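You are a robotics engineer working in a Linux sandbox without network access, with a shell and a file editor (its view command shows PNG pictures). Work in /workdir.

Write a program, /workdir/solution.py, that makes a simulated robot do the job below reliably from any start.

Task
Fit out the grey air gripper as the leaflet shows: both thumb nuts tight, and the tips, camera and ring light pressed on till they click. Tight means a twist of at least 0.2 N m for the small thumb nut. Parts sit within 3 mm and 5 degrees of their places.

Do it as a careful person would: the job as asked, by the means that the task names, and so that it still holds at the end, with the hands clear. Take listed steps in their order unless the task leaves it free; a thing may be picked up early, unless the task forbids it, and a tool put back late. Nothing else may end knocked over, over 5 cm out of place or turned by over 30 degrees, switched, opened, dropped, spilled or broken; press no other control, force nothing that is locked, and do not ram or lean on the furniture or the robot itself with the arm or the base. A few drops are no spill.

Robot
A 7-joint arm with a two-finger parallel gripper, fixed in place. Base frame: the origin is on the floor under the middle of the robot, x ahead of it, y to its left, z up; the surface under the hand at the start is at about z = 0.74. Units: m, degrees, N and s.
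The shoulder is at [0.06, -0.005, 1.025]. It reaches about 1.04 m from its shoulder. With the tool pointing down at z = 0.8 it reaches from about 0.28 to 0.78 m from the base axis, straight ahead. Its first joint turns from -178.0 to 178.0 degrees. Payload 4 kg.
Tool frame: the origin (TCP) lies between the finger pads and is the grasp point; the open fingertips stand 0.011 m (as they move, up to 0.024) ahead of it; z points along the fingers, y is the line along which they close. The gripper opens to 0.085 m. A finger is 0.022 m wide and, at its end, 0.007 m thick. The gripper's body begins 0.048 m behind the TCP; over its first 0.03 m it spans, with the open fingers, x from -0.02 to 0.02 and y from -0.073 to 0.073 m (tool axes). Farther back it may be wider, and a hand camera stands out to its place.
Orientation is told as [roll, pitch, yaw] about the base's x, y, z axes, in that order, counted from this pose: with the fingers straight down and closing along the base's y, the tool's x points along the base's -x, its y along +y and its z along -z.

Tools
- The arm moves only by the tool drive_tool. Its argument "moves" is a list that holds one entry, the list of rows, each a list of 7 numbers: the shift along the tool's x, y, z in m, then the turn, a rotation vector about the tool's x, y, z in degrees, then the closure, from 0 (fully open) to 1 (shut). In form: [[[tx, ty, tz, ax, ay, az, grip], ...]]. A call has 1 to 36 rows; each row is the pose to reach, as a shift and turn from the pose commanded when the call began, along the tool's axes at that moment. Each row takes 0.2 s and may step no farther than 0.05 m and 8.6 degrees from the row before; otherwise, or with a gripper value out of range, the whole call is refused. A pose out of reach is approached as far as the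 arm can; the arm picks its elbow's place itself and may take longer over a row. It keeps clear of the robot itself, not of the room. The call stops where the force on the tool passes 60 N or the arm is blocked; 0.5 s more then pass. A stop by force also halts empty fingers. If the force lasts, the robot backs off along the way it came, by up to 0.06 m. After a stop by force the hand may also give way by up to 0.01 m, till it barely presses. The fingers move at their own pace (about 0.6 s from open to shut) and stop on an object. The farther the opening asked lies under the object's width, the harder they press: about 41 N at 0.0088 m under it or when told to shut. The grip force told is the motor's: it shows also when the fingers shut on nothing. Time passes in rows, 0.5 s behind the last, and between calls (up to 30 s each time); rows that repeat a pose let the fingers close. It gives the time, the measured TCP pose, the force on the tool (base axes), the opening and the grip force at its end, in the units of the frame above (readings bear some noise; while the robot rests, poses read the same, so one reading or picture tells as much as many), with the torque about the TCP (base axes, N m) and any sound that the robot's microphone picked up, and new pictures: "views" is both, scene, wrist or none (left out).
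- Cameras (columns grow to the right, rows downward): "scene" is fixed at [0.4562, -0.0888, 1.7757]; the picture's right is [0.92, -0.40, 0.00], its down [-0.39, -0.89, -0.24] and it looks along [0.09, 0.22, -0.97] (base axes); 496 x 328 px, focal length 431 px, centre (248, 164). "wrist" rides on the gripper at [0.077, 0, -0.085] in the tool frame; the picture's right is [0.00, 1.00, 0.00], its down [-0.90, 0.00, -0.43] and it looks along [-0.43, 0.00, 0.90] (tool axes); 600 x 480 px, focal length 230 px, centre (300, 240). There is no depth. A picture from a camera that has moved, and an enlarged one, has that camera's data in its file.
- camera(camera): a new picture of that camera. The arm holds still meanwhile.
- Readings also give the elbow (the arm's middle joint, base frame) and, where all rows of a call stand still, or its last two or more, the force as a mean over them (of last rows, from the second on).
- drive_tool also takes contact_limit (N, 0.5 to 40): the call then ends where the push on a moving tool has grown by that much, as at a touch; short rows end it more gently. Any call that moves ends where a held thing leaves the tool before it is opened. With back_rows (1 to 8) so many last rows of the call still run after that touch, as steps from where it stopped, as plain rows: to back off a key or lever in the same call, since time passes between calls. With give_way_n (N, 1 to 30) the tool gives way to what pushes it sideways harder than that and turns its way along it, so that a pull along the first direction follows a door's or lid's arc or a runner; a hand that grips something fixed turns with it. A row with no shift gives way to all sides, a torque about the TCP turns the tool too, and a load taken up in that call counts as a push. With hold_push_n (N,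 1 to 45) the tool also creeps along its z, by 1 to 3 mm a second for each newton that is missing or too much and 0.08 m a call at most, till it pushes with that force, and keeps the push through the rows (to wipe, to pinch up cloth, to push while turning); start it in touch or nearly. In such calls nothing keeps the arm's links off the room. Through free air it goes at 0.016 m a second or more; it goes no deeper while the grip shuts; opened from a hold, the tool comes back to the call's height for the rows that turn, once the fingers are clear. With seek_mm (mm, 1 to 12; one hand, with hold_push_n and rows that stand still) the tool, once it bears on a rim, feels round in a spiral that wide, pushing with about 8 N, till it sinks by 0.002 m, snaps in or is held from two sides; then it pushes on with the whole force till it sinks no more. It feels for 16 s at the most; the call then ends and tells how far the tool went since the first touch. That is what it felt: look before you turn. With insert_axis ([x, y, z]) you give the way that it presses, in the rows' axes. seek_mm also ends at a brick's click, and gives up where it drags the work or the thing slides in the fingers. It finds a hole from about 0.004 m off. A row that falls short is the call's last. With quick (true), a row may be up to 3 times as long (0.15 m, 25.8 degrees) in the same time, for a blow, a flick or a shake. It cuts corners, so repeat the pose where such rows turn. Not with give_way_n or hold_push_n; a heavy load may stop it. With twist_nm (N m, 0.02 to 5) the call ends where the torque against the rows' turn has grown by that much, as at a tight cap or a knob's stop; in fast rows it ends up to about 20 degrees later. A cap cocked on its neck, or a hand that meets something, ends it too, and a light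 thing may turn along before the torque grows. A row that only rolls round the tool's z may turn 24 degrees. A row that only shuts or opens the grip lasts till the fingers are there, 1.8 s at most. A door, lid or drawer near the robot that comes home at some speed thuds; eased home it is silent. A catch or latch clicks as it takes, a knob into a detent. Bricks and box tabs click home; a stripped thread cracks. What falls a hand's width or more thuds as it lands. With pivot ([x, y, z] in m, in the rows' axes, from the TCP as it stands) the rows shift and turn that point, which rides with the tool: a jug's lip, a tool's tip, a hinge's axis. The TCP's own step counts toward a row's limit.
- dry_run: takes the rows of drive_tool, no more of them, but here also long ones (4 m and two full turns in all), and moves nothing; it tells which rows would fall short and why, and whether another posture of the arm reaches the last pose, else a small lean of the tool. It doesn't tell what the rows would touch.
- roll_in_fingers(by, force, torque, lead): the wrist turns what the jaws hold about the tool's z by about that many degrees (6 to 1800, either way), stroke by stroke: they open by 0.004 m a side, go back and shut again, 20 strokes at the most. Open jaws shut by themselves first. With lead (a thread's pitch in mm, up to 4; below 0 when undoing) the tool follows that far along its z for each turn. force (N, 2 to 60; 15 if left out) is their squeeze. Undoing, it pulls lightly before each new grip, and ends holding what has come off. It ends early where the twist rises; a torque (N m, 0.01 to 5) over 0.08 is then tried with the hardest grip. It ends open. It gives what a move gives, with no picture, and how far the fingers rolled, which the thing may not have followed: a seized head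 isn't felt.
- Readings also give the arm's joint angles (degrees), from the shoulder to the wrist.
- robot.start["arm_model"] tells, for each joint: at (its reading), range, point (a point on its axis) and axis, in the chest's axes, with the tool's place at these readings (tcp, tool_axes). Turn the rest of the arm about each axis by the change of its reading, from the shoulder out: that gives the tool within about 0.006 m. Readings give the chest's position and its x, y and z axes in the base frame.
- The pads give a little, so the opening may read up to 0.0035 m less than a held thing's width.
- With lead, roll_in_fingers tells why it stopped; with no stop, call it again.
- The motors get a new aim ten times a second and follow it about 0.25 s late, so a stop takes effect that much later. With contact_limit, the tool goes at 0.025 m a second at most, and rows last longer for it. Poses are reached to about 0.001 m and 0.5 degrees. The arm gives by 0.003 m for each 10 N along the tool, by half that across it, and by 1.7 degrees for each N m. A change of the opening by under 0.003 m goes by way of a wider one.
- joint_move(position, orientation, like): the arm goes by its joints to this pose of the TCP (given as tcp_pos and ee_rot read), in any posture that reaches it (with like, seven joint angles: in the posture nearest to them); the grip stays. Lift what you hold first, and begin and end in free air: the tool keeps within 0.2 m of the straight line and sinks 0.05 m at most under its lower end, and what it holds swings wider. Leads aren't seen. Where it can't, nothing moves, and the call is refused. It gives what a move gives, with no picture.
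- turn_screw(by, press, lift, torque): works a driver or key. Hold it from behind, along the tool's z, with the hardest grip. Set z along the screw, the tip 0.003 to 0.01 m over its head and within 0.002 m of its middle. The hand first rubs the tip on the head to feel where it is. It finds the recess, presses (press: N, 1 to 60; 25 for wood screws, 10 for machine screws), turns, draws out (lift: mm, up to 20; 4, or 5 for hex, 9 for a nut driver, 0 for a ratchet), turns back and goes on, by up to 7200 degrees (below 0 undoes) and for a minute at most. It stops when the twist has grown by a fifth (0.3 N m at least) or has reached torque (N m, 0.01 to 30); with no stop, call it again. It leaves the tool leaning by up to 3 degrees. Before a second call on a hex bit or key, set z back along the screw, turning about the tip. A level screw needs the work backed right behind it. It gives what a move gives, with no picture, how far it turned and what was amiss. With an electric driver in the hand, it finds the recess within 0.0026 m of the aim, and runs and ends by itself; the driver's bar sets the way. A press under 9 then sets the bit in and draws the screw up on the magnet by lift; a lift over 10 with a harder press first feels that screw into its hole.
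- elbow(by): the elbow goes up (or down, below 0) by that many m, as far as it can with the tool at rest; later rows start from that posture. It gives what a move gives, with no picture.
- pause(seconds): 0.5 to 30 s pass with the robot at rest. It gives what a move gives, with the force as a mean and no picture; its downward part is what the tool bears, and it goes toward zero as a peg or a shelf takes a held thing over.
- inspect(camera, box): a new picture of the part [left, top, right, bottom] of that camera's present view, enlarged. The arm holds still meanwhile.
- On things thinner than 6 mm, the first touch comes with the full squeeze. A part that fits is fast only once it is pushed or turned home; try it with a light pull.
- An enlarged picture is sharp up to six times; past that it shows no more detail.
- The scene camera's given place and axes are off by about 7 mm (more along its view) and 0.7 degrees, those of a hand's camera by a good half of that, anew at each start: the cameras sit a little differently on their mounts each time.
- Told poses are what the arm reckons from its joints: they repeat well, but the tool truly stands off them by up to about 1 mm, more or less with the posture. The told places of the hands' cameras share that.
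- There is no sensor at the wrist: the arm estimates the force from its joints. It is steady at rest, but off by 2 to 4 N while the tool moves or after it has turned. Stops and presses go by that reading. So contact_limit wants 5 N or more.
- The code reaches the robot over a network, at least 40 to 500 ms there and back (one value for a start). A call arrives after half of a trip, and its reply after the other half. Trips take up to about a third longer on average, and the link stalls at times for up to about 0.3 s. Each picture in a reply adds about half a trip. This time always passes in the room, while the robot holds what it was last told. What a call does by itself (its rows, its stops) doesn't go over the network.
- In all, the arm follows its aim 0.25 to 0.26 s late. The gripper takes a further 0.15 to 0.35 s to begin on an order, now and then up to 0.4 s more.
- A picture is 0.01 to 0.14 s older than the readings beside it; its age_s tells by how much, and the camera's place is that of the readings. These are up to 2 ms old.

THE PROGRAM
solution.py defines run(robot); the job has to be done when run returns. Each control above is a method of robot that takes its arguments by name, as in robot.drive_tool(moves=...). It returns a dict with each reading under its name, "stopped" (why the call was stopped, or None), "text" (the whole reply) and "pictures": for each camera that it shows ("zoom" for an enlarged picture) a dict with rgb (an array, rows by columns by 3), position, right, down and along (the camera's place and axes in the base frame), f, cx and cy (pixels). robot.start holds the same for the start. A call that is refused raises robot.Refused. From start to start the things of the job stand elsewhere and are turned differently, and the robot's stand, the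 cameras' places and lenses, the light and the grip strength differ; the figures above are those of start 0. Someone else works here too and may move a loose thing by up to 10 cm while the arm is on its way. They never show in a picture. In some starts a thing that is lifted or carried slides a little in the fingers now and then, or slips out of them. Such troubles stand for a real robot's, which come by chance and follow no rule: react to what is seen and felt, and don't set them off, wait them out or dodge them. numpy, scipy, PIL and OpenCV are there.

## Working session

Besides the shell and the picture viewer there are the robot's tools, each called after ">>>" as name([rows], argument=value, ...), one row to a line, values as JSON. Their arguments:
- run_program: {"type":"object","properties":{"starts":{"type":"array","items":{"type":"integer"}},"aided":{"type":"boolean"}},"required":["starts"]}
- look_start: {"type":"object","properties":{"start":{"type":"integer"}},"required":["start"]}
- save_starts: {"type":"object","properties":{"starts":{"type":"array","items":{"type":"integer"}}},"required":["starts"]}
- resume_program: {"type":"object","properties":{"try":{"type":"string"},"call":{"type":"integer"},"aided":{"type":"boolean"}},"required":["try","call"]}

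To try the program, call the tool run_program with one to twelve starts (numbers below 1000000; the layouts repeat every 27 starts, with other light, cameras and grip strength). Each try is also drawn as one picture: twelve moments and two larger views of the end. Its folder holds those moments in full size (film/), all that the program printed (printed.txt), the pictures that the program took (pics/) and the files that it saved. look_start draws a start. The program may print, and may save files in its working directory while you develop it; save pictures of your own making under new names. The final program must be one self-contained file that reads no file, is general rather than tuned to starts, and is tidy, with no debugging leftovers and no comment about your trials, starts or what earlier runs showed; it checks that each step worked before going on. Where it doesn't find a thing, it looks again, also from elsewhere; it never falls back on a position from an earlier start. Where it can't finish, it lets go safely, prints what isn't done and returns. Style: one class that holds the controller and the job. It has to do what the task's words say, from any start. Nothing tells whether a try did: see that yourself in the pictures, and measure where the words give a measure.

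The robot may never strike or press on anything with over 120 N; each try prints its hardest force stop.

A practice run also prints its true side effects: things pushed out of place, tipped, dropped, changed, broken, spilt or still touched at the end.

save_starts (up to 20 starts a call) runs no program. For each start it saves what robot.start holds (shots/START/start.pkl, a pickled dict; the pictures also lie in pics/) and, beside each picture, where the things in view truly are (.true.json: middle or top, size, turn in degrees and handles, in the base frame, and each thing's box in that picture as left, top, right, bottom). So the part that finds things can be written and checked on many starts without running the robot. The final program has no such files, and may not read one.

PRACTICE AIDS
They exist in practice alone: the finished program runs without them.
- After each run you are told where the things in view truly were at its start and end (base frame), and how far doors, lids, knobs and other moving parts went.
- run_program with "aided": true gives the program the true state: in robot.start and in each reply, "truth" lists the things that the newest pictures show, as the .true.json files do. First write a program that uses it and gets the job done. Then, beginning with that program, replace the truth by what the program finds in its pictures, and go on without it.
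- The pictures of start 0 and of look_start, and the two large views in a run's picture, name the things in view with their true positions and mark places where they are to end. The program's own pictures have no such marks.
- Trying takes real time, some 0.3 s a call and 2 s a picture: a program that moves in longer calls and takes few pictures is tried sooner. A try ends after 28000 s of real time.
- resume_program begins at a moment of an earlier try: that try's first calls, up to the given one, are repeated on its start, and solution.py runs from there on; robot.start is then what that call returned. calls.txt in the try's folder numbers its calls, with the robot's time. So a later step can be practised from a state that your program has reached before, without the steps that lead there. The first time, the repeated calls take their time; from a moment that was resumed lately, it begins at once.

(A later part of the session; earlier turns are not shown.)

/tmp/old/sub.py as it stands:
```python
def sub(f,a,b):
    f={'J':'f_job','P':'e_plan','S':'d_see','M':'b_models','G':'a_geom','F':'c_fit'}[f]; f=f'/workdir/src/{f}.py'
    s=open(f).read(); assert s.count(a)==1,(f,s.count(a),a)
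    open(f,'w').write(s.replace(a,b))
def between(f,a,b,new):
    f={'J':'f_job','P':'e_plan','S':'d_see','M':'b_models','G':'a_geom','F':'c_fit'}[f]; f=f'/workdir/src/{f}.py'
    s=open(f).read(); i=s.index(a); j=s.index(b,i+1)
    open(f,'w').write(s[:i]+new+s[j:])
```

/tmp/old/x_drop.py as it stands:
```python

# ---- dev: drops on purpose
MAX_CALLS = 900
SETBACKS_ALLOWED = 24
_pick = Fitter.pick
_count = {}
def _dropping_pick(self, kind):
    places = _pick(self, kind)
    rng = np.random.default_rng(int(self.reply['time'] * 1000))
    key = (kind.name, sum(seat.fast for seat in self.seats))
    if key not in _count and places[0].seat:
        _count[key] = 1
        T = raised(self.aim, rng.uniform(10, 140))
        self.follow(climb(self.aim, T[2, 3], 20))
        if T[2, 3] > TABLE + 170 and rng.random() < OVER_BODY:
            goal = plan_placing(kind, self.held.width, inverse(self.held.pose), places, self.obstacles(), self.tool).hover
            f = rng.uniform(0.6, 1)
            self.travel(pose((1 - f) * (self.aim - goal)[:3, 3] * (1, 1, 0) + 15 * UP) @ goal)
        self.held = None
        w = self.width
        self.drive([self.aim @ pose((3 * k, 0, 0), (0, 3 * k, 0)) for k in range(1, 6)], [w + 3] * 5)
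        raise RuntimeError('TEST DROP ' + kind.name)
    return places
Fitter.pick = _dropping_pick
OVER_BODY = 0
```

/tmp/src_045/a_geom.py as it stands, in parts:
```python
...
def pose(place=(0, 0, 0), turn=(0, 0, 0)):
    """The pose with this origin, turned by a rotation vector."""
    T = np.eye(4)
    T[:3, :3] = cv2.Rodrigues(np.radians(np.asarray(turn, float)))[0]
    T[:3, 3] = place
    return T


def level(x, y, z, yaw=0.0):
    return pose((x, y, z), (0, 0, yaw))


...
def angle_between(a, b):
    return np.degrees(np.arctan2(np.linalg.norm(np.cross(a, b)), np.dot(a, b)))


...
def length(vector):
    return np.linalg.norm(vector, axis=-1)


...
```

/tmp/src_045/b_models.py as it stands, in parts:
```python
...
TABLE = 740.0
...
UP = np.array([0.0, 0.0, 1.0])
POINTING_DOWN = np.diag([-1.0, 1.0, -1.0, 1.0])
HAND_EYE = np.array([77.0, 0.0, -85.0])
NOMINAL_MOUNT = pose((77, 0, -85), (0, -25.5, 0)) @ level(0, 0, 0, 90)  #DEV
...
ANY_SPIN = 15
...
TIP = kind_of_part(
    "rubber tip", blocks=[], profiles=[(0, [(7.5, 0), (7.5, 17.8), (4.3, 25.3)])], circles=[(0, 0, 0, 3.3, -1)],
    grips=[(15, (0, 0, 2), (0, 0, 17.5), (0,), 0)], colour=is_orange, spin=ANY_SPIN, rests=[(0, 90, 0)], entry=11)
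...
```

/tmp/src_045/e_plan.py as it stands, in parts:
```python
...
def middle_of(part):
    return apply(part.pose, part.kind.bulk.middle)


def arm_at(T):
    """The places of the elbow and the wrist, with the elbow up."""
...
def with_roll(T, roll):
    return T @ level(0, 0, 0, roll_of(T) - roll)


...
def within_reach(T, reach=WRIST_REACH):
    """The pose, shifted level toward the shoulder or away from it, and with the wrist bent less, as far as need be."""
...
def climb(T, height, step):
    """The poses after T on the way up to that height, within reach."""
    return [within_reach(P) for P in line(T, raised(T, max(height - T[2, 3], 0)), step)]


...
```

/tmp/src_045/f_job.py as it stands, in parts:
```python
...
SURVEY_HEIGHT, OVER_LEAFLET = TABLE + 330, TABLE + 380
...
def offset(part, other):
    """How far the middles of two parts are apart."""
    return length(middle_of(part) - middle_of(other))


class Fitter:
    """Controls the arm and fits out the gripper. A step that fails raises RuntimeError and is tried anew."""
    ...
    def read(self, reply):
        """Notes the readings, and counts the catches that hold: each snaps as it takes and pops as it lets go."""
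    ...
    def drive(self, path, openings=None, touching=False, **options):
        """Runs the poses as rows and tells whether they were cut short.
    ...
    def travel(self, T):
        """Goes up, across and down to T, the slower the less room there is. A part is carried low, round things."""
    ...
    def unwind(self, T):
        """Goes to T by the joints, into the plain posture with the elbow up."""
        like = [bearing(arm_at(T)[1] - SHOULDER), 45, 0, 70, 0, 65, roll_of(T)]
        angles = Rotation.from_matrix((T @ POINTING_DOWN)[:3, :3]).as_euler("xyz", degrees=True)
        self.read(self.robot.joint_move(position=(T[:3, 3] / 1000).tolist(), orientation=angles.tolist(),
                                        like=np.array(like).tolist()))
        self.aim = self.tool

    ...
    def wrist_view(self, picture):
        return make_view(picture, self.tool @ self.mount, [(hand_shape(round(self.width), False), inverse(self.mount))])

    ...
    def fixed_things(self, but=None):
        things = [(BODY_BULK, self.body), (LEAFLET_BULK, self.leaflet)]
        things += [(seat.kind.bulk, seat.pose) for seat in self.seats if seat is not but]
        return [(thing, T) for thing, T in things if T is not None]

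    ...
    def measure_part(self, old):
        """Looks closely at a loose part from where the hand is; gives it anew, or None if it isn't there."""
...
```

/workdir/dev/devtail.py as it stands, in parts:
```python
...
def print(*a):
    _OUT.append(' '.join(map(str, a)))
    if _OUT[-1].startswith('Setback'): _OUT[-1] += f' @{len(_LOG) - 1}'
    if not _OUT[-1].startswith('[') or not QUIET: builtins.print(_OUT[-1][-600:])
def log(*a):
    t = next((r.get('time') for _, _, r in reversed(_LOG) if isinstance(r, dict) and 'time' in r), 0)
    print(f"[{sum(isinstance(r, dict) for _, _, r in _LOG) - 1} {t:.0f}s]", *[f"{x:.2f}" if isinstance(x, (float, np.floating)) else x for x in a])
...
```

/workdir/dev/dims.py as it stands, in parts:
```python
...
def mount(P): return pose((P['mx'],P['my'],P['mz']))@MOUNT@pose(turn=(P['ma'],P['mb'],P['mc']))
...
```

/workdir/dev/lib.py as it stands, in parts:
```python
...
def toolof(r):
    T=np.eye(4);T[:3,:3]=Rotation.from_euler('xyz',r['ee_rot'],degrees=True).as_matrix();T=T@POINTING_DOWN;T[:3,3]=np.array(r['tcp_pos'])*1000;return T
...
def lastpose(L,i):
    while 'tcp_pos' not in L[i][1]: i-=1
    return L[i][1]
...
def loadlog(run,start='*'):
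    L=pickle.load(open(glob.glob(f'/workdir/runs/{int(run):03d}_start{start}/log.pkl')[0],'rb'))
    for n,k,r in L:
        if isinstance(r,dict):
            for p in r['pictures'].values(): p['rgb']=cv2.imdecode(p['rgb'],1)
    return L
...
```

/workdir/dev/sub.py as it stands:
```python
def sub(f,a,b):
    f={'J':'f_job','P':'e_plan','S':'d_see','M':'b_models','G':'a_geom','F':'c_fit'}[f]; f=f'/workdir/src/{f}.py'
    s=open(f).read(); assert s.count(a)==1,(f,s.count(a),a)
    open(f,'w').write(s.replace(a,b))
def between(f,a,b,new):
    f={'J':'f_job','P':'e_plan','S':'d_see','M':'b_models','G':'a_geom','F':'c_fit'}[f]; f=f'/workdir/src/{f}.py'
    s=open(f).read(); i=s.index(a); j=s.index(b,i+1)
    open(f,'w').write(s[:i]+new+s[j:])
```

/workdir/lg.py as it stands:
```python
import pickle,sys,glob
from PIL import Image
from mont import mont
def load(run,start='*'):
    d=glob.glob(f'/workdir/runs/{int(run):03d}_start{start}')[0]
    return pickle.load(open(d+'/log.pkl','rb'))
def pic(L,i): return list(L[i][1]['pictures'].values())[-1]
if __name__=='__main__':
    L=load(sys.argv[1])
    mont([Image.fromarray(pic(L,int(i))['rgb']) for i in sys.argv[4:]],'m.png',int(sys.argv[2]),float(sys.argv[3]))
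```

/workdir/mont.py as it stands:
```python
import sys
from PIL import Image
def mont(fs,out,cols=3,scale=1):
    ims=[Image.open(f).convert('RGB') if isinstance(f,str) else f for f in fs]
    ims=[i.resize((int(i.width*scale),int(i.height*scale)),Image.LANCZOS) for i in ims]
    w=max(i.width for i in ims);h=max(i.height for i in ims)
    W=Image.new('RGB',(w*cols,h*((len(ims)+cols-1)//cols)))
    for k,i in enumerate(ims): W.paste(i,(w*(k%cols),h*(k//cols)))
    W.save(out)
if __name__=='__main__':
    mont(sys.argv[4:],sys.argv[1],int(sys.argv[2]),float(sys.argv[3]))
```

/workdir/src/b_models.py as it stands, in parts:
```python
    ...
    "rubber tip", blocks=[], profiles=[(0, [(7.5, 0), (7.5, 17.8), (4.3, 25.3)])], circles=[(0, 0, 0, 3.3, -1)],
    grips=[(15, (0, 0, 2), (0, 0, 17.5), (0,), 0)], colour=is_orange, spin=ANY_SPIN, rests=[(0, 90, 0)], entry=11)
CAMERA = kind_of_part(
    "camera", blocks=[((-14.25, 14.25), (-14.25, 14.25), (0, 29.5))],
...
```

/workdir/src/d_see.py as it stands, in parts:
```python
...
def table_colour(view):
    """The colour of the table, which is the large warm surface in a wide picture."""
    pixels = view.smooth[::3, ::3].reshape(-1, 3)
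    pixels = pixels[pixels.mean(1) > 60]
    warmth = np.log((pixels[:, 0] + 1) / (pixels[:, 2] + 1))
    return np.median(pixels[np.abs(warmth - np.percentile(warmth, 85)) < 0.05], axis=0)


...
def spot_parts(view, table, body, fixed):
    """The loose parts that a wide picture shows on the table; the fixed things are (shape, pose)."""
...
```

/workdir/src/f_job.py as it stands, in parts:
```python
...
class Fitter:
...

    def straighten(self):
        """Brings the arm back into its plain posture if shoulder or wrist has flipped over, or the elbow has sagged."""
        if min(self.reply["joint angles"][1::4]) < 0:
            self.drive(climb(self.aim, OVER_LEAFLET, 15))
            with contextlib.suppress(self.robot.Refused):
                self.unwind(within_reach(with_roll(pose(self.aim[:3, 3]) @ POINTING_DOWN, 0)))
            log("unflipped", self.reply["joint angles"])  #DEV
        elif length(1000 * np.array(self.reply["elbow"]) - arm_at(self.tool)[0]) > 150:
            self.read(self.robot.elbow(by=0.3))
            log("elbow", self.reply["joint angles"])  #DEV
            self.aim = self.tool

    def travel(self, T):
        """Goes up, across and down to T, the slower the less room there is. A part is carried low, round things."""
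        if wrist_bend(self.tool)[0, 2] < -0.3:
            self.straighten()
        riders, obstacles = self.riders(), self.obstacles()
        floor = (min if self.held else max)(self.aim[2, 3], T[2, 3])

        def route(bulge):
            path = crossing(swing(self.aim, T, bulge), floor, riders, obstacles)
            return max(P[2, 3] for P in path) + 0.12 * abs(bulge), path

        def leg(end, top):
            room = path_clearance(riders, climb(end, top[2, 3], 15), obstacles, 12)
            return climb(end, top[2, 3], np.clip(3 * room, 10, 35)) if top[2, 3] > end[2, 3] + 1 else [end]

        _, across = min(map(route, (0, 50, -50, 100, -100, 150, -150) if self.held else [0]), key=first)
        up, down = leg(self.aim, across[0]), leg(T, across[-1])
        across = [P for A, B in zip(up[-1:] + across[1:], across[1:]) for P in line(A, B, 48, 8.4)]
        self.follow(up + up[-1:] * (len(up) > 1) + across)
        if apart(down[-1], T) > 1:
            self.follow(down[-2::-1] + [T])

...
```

```bash
cd /workdir/dev; python - <<'E'
from sub import *
between('J','    def straighten(self):','    def travel(self, T):','''    def elbow_sags(self):
        return length(1000 * np.array(self.reply["elbow"]) - arm_at(self.tool)[0]) > 150

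    def straighten(self):
        """Brings the arm back into its plain posture if shoulder or wrist has flipped over, or the elbow has sagged."""
        is_flipped = min(self.reply["joint angles"][1::4]) < 0
        if self.elbow_sags() and not is_flipped:
            self.read(self.robot.elbow(by=0.3))
            log("elbow", self.reply["joint angles"])  #DEV
            self.aim = self.tool
        if self.elbow_sags() or is_flipped:
            self.drive(climb(self.aim, OVER_LEAFLET, 15))
            with contextlib.suppress(self.robot.Refused):
                self.unwind(within_reach(with_roll(pose(self.aim[:3, 3]) @ POINTING_DOWN, 0)))
            log("unflipped", self.reply["joint angles"])  #DEV

''')
sub('M','''    grips=[(15, (0, 0, 2), (0, 0, 17.5), (0,), 0)], colour=is_orange, spin=ANY_SPIN, rests=[(0, 90, 0)], entry=11)''',
'''    grips=[(15, (0, 0, 2), (0, 0, 17.5), (0,), 0)],
    colour=is_orange, spin=ANY_SPIN, rests=[(0, 90, 0), (0, 180, 0)], entry=11)''')
E
cat /tmp/t3_0.txt /tmp/t3_1.txt; sed -n 150,200p ../runs/045_start234/out.txt; cat x_drop.py; cat mkresume.py
```

```text
(41, 201, 367) rubber tip 6s 7s old 0.95 new 0.94 [0.93 0.44 0.94 0.93 0.83 0.41 0.44 0.93 0.39 0.43] [(array([ 1., -1., -1.]), 0)]
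(41, 203, 350) camera 6s 8s old 0.8 new 0.79 [0.78 0.79 0.79 0.79 0.79 0.79 0.78 0.55 0.79 0.79] [(array([ 0.,  0., -1.]), 1)]
(41, 204, 90) finger 3s 4s old 0.34 new 0.74 [0.74 0.61 0.25 0.24 0.25 0.3  0.19 0.25 0.2  0.08] [(array([-0.,  0., -0.]), 0)]
(41, 204, 141) finger 3s 5s old 0.15 new 0.40 [0.22 0.4  0.32 0.15 0.16 0.25 0.18 0.16 0.18 0.19] []
(41, 206, 275) rubber tip 6s 7s old 0.68 new 0.71 [0.69 0.4  0.41 0.41 0.41 0.71 0.41 0.28 0.2  0.21] [(array([-1.,  0., -1.]), 2)]
(41, 210, 56) finger 3s 4s old 0.82 new 0.82 [0.82 0.82 0.37 0.28 0.21 0.82 0.39 0.19 0.39 0.25] [(array([-1.,  0., -1.]), 1)]
(41, 210, 125) finger 3s 4s old 0.11 new 0.36 [0.26 0.36 0.33 0.3  0.2  0.3  0.17 0.23 0.12 0.19] []
(41, 210, 223) finger 4s 5s old 0.2 new 0.33 [0.2  0.19 0.24 0.33 0.2  0.19 0.17 0.17 0.21 0.18] []
(41, 213, 133) finger 3s 5s old 0.24 new 0.90 [0.9  0.3  0.9  0.9  0.89 0.21 0.24 0.29 0.29 0.26] [(array([ 0., -0., -1.]), 0)]
(41, 213, 171) finger 4s 5s old 0.44 new 0.82 [0.82 0.29 0.82 0.21 0.27 0.25 0.14 0.17 0.19 0.28] []
(41, 213, 258) finger 4s 5s old 0.76 new 0.82 [0.82 0.31 0.82 0.29 0.31 0.82 0.22 0.2  0.26 0.19] [(array([ 0., -1., -1.]), 0)]
(42, 214, 225) thumb nut 4s 5s old 0.78 new 0.42 [0.36 0.36 0.36 0.38 0.35 0.37 0.33 0.38 0.42 0.38] [(array([-1.,  2.,  4.]), 151)]
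(42, 220, 216) thumb nut 3s 4s old 0.54 new 0.54 [0.34 0.36 0.33 0.34 0.53 0.4  0.5  0.39 0.53 0.54] []
(42, 221, 283) rubber tip 5s 6s old 0.71 new 0.71 [0.71 0.41 0.42 0.4  0.66 0.35 0.3  0.18 0.06 0.  ] [(array([ 0.,  0., -1.]), 0)]
(45, 234, 504) camera 6s 8s old 0.24 new 0.80 [0.21 0.8  0.43 0.24 0.34 0.17 0.25 0.8  0.8  0.3 ] [(array([ 0., -1., -1.]), 0)]
(45, 237, 92) finger 4s 5s old 0.7 new 0.68 [0.67 0.67 0.52 0.67 0.68 0.38 0.66 0.35 0.33 0.32] [(array([-0.,  0., -2.]), 1)]
(45, 237, 418) rubber tip 6s 7s old 0.83 new 0.83 [0.83 0.45 0.46 0.46 0.83 0.46 0.82 0.45 0.45 0.82] [(array([-1., -0., -2.]), -1)]
(45, 240, 316) thumb nut 7s 8s old 0.71 new 0.20 [0.2  0.13 0.2  0.19 0.18 0.16 0.16 0.15 0.12 0.14] []
(45, 241, 60) finger 4s 5s old 0.8 new 0.80 [0.8  0.32 0.59 0.28 0.21 0.8  0.25 0.26 0.25 0.28] [(array([-1., -0., -1.]), 0)]
(45, 245, 181) thumb nut 4s 5s old 0.5 new 0.41 [0.39 0.41 0.37 0.41 0.41 0.37 0.4  0.38 0.41 0.35] [(array([1., 3., 4.]), 138)]
(41, 203, 256) rubber tip 6s 7s old 0.73 new 0.73 [0.23 0.72 0.46 0.72 0.46 0.73 0.26 0.43 0.46 0.72] [(array([-0., -0.,  0.]), 3)]
(41, 204, 72) finger 4s 5s old 0.29 new 0.56 [0.56 0.56 0.28 0.18 0.24 0.15 0.21 0.14 0.24 0.14] [(array([-0.,  0., -1.]), 0)]
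(41, 204, 108) finger 3s 5s old 0.16 new 0.63 [0.63 0.46 0.28 0.31 0.62 0.44 0.26 0.23 0.18 0.18] [(array([-0.,  0., -1.]), 0)]
(41, 205, 159) thumb nut 4s 4s old 0.84 new 0.85 [0.84 0.84 0.85 0.44 0.49 0.51 0.83 0.83 0.52 0.52] [(array([ 1.,  0., -0.]), -1)]
(41, 207, 330) rubber tip 6s 7s old 0.75 new 0.71 [0.48 0.71 0.4  0.43 0.7  0.46 0.7  0.71 0.39 0.71] [(array([ 1.,  1., -1.]), 1)]
(41, 210, 92) finger 3s 4s old 0.27 new 0.77 [0.77 0.77 0.38 0.23 0.39 0.35 0.77 0.77 0.26 0.28] [(array([-1.,  1., -0.]), 0)]
(41, 210, 185) finger 4s 5s old 0.31 new 0.85 [0.85 0.3  0.44 0.43 0.85 0.85 0.85 0.28 0.27 0.45] [(array([-1.,  0., -1.]), 0)]
(41, 210, 243) finger 4s 5s old 0.81 new 0.80 [0.8  0.8  0.44 0.79 0.46 0.25 0.19 0.27 0.44 0.22] [(array([-1.,  1., -1.]), -1)]
(41, 213, 152) finger 4s 5s old 0.11 new 0.27 [0.21 0.23 0.18 0.2  0.27 0.2  0.21 0.2  0.21 0.21] []
(41, 213, 191) finger 3s 5s old 0.24 new 0.86 [0.86 0.27 0.86 0.28 0.2  0.86 0.27 0.24 0.16 0.13] [(array([ 0., -0., -2.]), 0)]
(42, 214, 54) finger 3s 4s old 0.6 new 0.61 [0.61 0.61 0.28 0.61 0.44 0.22 0.42 0.23 0.24 0.13] [(array([ 1.,  1., -0.]), 0)]
(42, 220, 180) thumb nut 4s 5s old 0.55 new 0.56 [0.38 0.52 0.34 0.38 0.39 0.35 0.35 0.39 0.49 0.56] [(array([-1.,  2., -0.]), -123)]
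(42, 221, 75) finger 4s 5s old 0.64 new 0.64 [0.64 0.26 0.25 0.38 0.21 0.62 0.62 0.22 0.25 0.23] [(array([ 0.,  1., -1.]), 0)]
(42, 223, 507) ring light 7s 8s old 0.24 new 0.24 [0.21 0.22 0.24 0.17 0.2  0.23 0.22 0.23 0.2  0.2 ] []
(45, 234, 534) camera 6s 8s old 0.63 new 0.88 [0.27 0.26 0.16 0.24 0.23 0.23 0.88 0.29 0.72 0.21] [(array([ 0., -1., -1.]), 0)]
(45, 237, 129) finger 4s 5s old 0.75 new 0.66 [0.66 0.66 0.66 0.66 0.66 0.66 0.66 0.26 0.47 0.28] [(array([-0., -0., -1.]), 1)]
(45, 238, 91) thumb nut 4s 5s old 0.49 new 0.95 [0.49 0.49 0.36 0.47 0.4  0.43 0.42 0.46 0.51 0.95] [(array([-1., -1., -0.]), 1)]
(45, 240, 469) ring light 8s 10s old 0.19 new 0.24 [0.24 0.2  0.17 0.24 0.21 0.23 0.19 0.23 0.21 0.23] []
(45, 241, 187) thumb nut 5s 6s old 0.92 new 0.44 [0.4  0.44 0.41 0.39 0.41 0.39 0.44 0.43 0.42 0.4 ] [(array([-0.,  2.,  5.]), 137)]
[281 690s]   rival [631.76   8.56 747.5 ] [ 73.58  66.41 -73.58] 0.99
[284 699s]   grip 14.90 [-0.79  0.62  0.65] [1.3, -0.5, -1.5]
[286 707s]    ! ['heard: thud, thud']
LANDED [-133.0, 32.0, 116.0] [([-283.0, -55.0, 13.0], 180), ([283.0, 13.0, 13.0], 0)]
Setback: TEST DROP rubber tip @287
[293 718s] pick rubber tip [ 612.5  -383.22  740.  ] cost 1.37 w 15 lean 0.00 roll 20.25 room 6.00 [0. 0. 3.] [0. 0. 3.] direct
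[298 728s]   part [ 613.09 -383.11  740.  ] [0.   0.   0.45] 0.75 (0.95, 0.96)
[298 728s]   rival [ 613.09 -383.11  740.  ] [0.   0.   0.41] 0.75
[301 736s]   grip 14.90 [ 0.11 -0.39  0.03] [1.3, 0.2, 1.3]
[304 742s]   held [ 0.08 -0.36  0.  ] [ 0.    0.61 -0.  ] 0.82
[304 742s]   seat [0.13 0.35 0.06] 0.15 0.89
[306 747s]   lower [0.07 0.05 4.37] [0.4, -0.9, -1.3] True 0
[307 748s]   bear [0.  0.1 0. ] [-3.9 -2.2  3.4] 14.90 0
[308 750s]   bear [-0.2 -0.1 -3.5] [-3.8 -3.3  6.2] 14.90 1
[312 754s]   seated [-0.29  0.23  0.  ] 0.00 0.89
[312 754s] pick rubber tip [543.82 184.47 740.  ] cost 1.36 w 15 lean 0.00 roll -37.13 room 6.00 [0. 0. 3.] [0. 0. 3.] direct
[316 760s]   part [542.58 183.65 740.  ] [0.   0.   0.41] 0.74 (0.91, 0.84)
[316 760s]   rival [542.58 183.65 740.  ] [0.   0.   0.41] 0.74
[320 771s]   grip 14.90 [ 0.42  0.95 -0.07] [-0.1, 0.8, -0.8]
[323 777s]   held [-1.09 -0.32 -0.12] [ 0.   -0.31  0.  ] 0.44
[323 777s]   held slid [-0.29 -0.33 -1.47] 0.44
[323 777s]   held again [ -4.64  -0.19 -13.39] [ -0.34 -56.34  -0.19] 0.80
Setback: the rubber tip has swivelled in the fingers @323
[334 798s] pick rubber tip [565.88  99.63 740.  ] cost 1.38 w 15 lean 0.00 roll -10.56 room 6.00 [0. 0. 3.] [0. 0. 3.] direct
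[339 805s]   part [564.59  99.54 740.  ] [0.   0.   0.86] 0.73 (0.9, 0.84)
[339 805s]   rival [564.64  99.54 740.  ] [0.   0.   1.41] 0.73
[342 814s]   grip 14.90 [ 0.26 -0.14  0.63] [-1.4, 0.0, 0.3]
[345 819s]   held [-0.77 -0.27 -0.07] [-0.  -0.3  0. ] 0.45
[345 819s]   held again [ -5.14  -0.2  -12.63] [ -0.23 -56.96  -0.11] 0.76
Setback: the rubber tip has swivelled in the fingers @345
[356 840s] pick rubber tip [565.89 100.52 740.  ] cost 1.38 w 15 lean 0.00 roll 3.96 room 6.00 [0. 0. 3.] [0. 0. 3.] direct
[361 847s]   part [564.71 100.46 740.  ] [0.   0.   1.17] 0.73 (0.89, 0.83)
[361 847s]   rival [564.71 100.46 740.  ] [0.   0.   1.17] 0.73
[364 856s]   grip 14.90 [ 0.39 -0.06  0.13] [-0.7, -0.4, -0.1]
[367 861s]   held [-1.26 -0.34 -0.17] [-0.    0.41 -0.  ] 0.43
[367 861s]   held slid [-0.15 -0.41 -1.92] 0.44
[367 861s]   held again [ -4.98  -0.38 -13.76] [ -0.24 -56.73  -0.09] 0.80
Setback: the rubber tip has swivelled in the fingers @367
[380 886s] pick rubber tip [569.72 106.45 740.  ] cost 1.37 w 15 lean 0.00 roll 92.99 room 6.00 [0. 0. 3.] [0. 0. 3.] direct
[382 893s]    ! ['out of reach, approached as far as the arm can: row 1']
[382 893s] elbow [-17.6, 21.5, -6.4, 84.7, 2.6, 73.9, 118.5]
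[386 898s]   part [568.56  99.59 740.  ] [0.   0.   0.73] 0.74 (0.85, 0.83)
[386 898s]   rival [568.52  99.62 740.  ] [0.   0.   1.86] 0.75
[386 898s] pick rubber tip [568.52  99.62 740.  ] cost 1.37 w 15 lean 0.00 roll 95.77 room 6.00 [0. 0. 3.] [0. 0. 3.] direct
[389 901s]   part [568.55  99.62 740.  ] [ 0.    0.   -0.02] 0.73 (0.85, 0.84)
[389 901s]   rival [568.55  99.61 740.  ] [0.   0.   2.78] 0.73
[392 910s]   grip 14.90 [ 1.05 -0.61  0.33] [1.7, 1.2, -1.5]
[395 915s]   held [ 0.7   0.47 -0.19] [-0.    2.04  0.  ] 0.54
[395 915s]   held again [ 6.65 -1.03 -9.33] [ 0.16 41.74 -0.04] 0.78
[395 915s]   seat [-0.24  0.27 -0.  ] 0.06 0.95
[397 920s]   lower [-0.22 -0.1  10.46] [0.3, -0.3, 0.6] True 1

# ---- dev: drops on purpose, somewhere on the way
MAX_CALLS = 900
SETBACKS_ALLOWED = 18
_travel, _follow = Fitter.travel, Fitter.follow
_count = {}
def _dropping_travel(self, T):
    key = (self.held and self.held.kind.name, sum(seat.fast for seat in self.seats))
    rng = np.random.default_rng(int(self.reply['time'] * 1000))
    if not self.held or key in _count or _count.setdefault(key, rng.random()) > SHARE.get(key[0], 0.45):
        return _travel(self, T)
    kind, path = self.held.kind, []
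    self.follow = path.extend
    _travel(self, T)
    del self.follow
    k = int(len(path) * rng.random() ** 0.7)
    path = (path + path[-1:] * 6)[:k + 6]
    self.held = None
    self.drive(path, [0] * k + [self.width + 3] * 6, views='wrist')
    self.drive([self.aim] * 3, [0] * 3, views='both')
    print('LANDED', np.round(apply(inverse(self.body), path[k + 1][:3, 3])).tolist(), [(np.round(apply(inverse(self.body), 1000 * np.array(t['centre']))).tolist(), t['tilt']) for t in self.reply['truth'] if kind.name in t['name']])
    raise RuntimeError('TEST DROP ' + kind.name)
Fitter.travel = _dropping_travel
SHARE = {'thumb nut': 1}
# appends a hook that restores the Fitter's state when resuming
import glob,pickle,base64,sys,numpy as np
S={}
for f in glob.glob('/tmp/state_*.pkl'):
    _,run,st,i=f[:-4].split('_')
    if int(run)<28: continue
    L=pickle.load(open(f'/workdir/runs/{int(run):03d}_start{st}/log.pkl','rb'))
    if 'time' in L[int(i)-1][2]:
        d=pickle.load(open(f,'rb')); S[f]=(L[int(i)-1][2].get('tcp_pos',[9,9,9]),d)
open('/workdir/solution.py','a').write(f'''
import base64
_S = pickle.loads(base64.b64decode({base64.b64encode(pickle.dumps(S))!r}))
_init = Fitter.__init__
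def _resumed(self, robot):
    if 'wrist' not in (robot.start.get('pictures') or {{}}): robot.start = {{**robot.start, 'pictures': robot.camera(camera='wrist')['pictures']}}
    _init(self, robot)
    d = min(_S.values(), key=lambda s: length(np.subtract(s[0], robot.start['tcp_pos'])))[1]; K = {{k.name: k for k in KINDS}}
    self.body, self.leaflet, self.mount, self.table = (d[k] for k in 'body leaflet mount table'.split())
    self.loose = [Record(kind=K[n], pose=T, score=s, rivals=[], stray=False, sure=s > .38, dev=0) for n, T, s in d['loose']]
    for s, (T, f) in zip(self.seats, d['seats']): s.pose, s.fast = T, f
    self.surveyed, self.opening = True, self.width
    self.catches = sum(s.fast and s.kind.snaps for s in self.seats)
    self.n0 = sum(s.fast for s in self.seats)
    self.back_off(False)
Fitter.__init__ = _resumed
_adv = Fitter.advance
def _advance(self):
    if sum(s.fast for s in self.seats) > self.n0: self.finished = True
    else: _adv(self)
Fitter.advance = _advance
MAX_CALLS = 220
''')
```

```bash
cd /workdir/dev; export OMP_NUM_THREADS=1 OPENBLAS_NUM_THREADS=1; cat > t_inv.py <<'E'
from lib import *
import re
def nums(s): return [float(x) for x in re.findall(r'-?\d+\.?\d*(?:e[-+]\d+)?',s)]
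dirs=sorted(glob.glob('/workdir/runs/043_start*')+glob.glob('/workdir/runs/045_start*')+glob.glob('/workdir/runs/042_start*'))
for d in dirs[int(sys.argv[1])::2]:
    run,st=re.findall(r'(\d+)_start(\d+)',d)[0]
    lines=open(d+'/out.txt').read().splitlines()
    c=[l for l in lines if ' calib ' in l][-1]; v=nums(c.split('calib')[1])
    body=level(v[0],v[1],TABLE,v[2]); mount=NOMINAL_MOUNT@pose(turn=v[6:9]); mount[:3,3]=HAND_EYE+v[3:6]
    L=None; last=None; out=[]
    for l in lines:
        if '] pick ' in l: last=l
        if ']   part ' in l and 'rubber tip' in last:
            i=int(nums(l)[0]); L=L or loadlog(run,st)
            F=Fitter(Record(start=L[0][2])); F.body,F.mount=body,mount
            r=lastpose(L,i); F.tool=toolof(r); F.width=1000*r['grip_width']
            wide=F.wrist_view(L[i-1][2]['pictures']['wrist']); zoom=F.wrist_view(L[i][2]['pictures']['zoom'])
            F.table=table_colour(wide); F.look=lambda: wide; F.look_closely=lambda *a: zoom
            p=nums(l.split('part')[1]); old=Record(kind=TIP,pose=pose(p[:3],p[3:6]),stray=False,score=1,rivals=[],sure=True)
            log=lambda *a:None
            first_guess=[q for q in spot_parts(wide,F.table,body,F.fixed_things()) if q.kind is TIP and offset(q,old)<25]
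            part=F.measure_part(old)
            tr=[t['tilt'] for t in L[i][2].get('truth',[]) if 'tip' in t['name'] and length(1000*np.array(t['centre'])-middle_of(old))<15]
            out.append((i,tr,[round(angle_between(q.pose[:3,2],UP)) for q in first_guess],part and round(angle_between(part.pose[:3,2],UP))))
    print(run,st,out,flush=True)
E
(python t_inv.py 0 > /tmp/i0.txt 2>&1 &); python t_inv.py 1 > /tmp/i1.txt 2>&1; sleep 20; cat /tmp/i0.txt /tmp/i1.txt
```

```text
Traceback (most recent call last):
  File "/workdir/dev/t_inv.py", line 16, in <module>
    r=lastpose(L,i); F.tool=toolof(r); F.width=1000*r['grip_width']
  File "/workdir/dev/lib.py", line 17, in lastpose
    while 'tcp_pos' not in L[i][1]: i-=1
                           ~^^^
IndexError: list index out of range
Traceback (most recent call last):
  File "/workdir/dev/t_inv.py", line 16, in <module>
    r=lastpose(L,i); F.tool=toolof(r); F.width=1000*r['grip_width']
  File "/workdir/dev/lib.py", line 17, in lastpose
    while 'tcp_pos' not in L[i][1]: i-=1
                           ~^^^
IndexError: list index out of range
```

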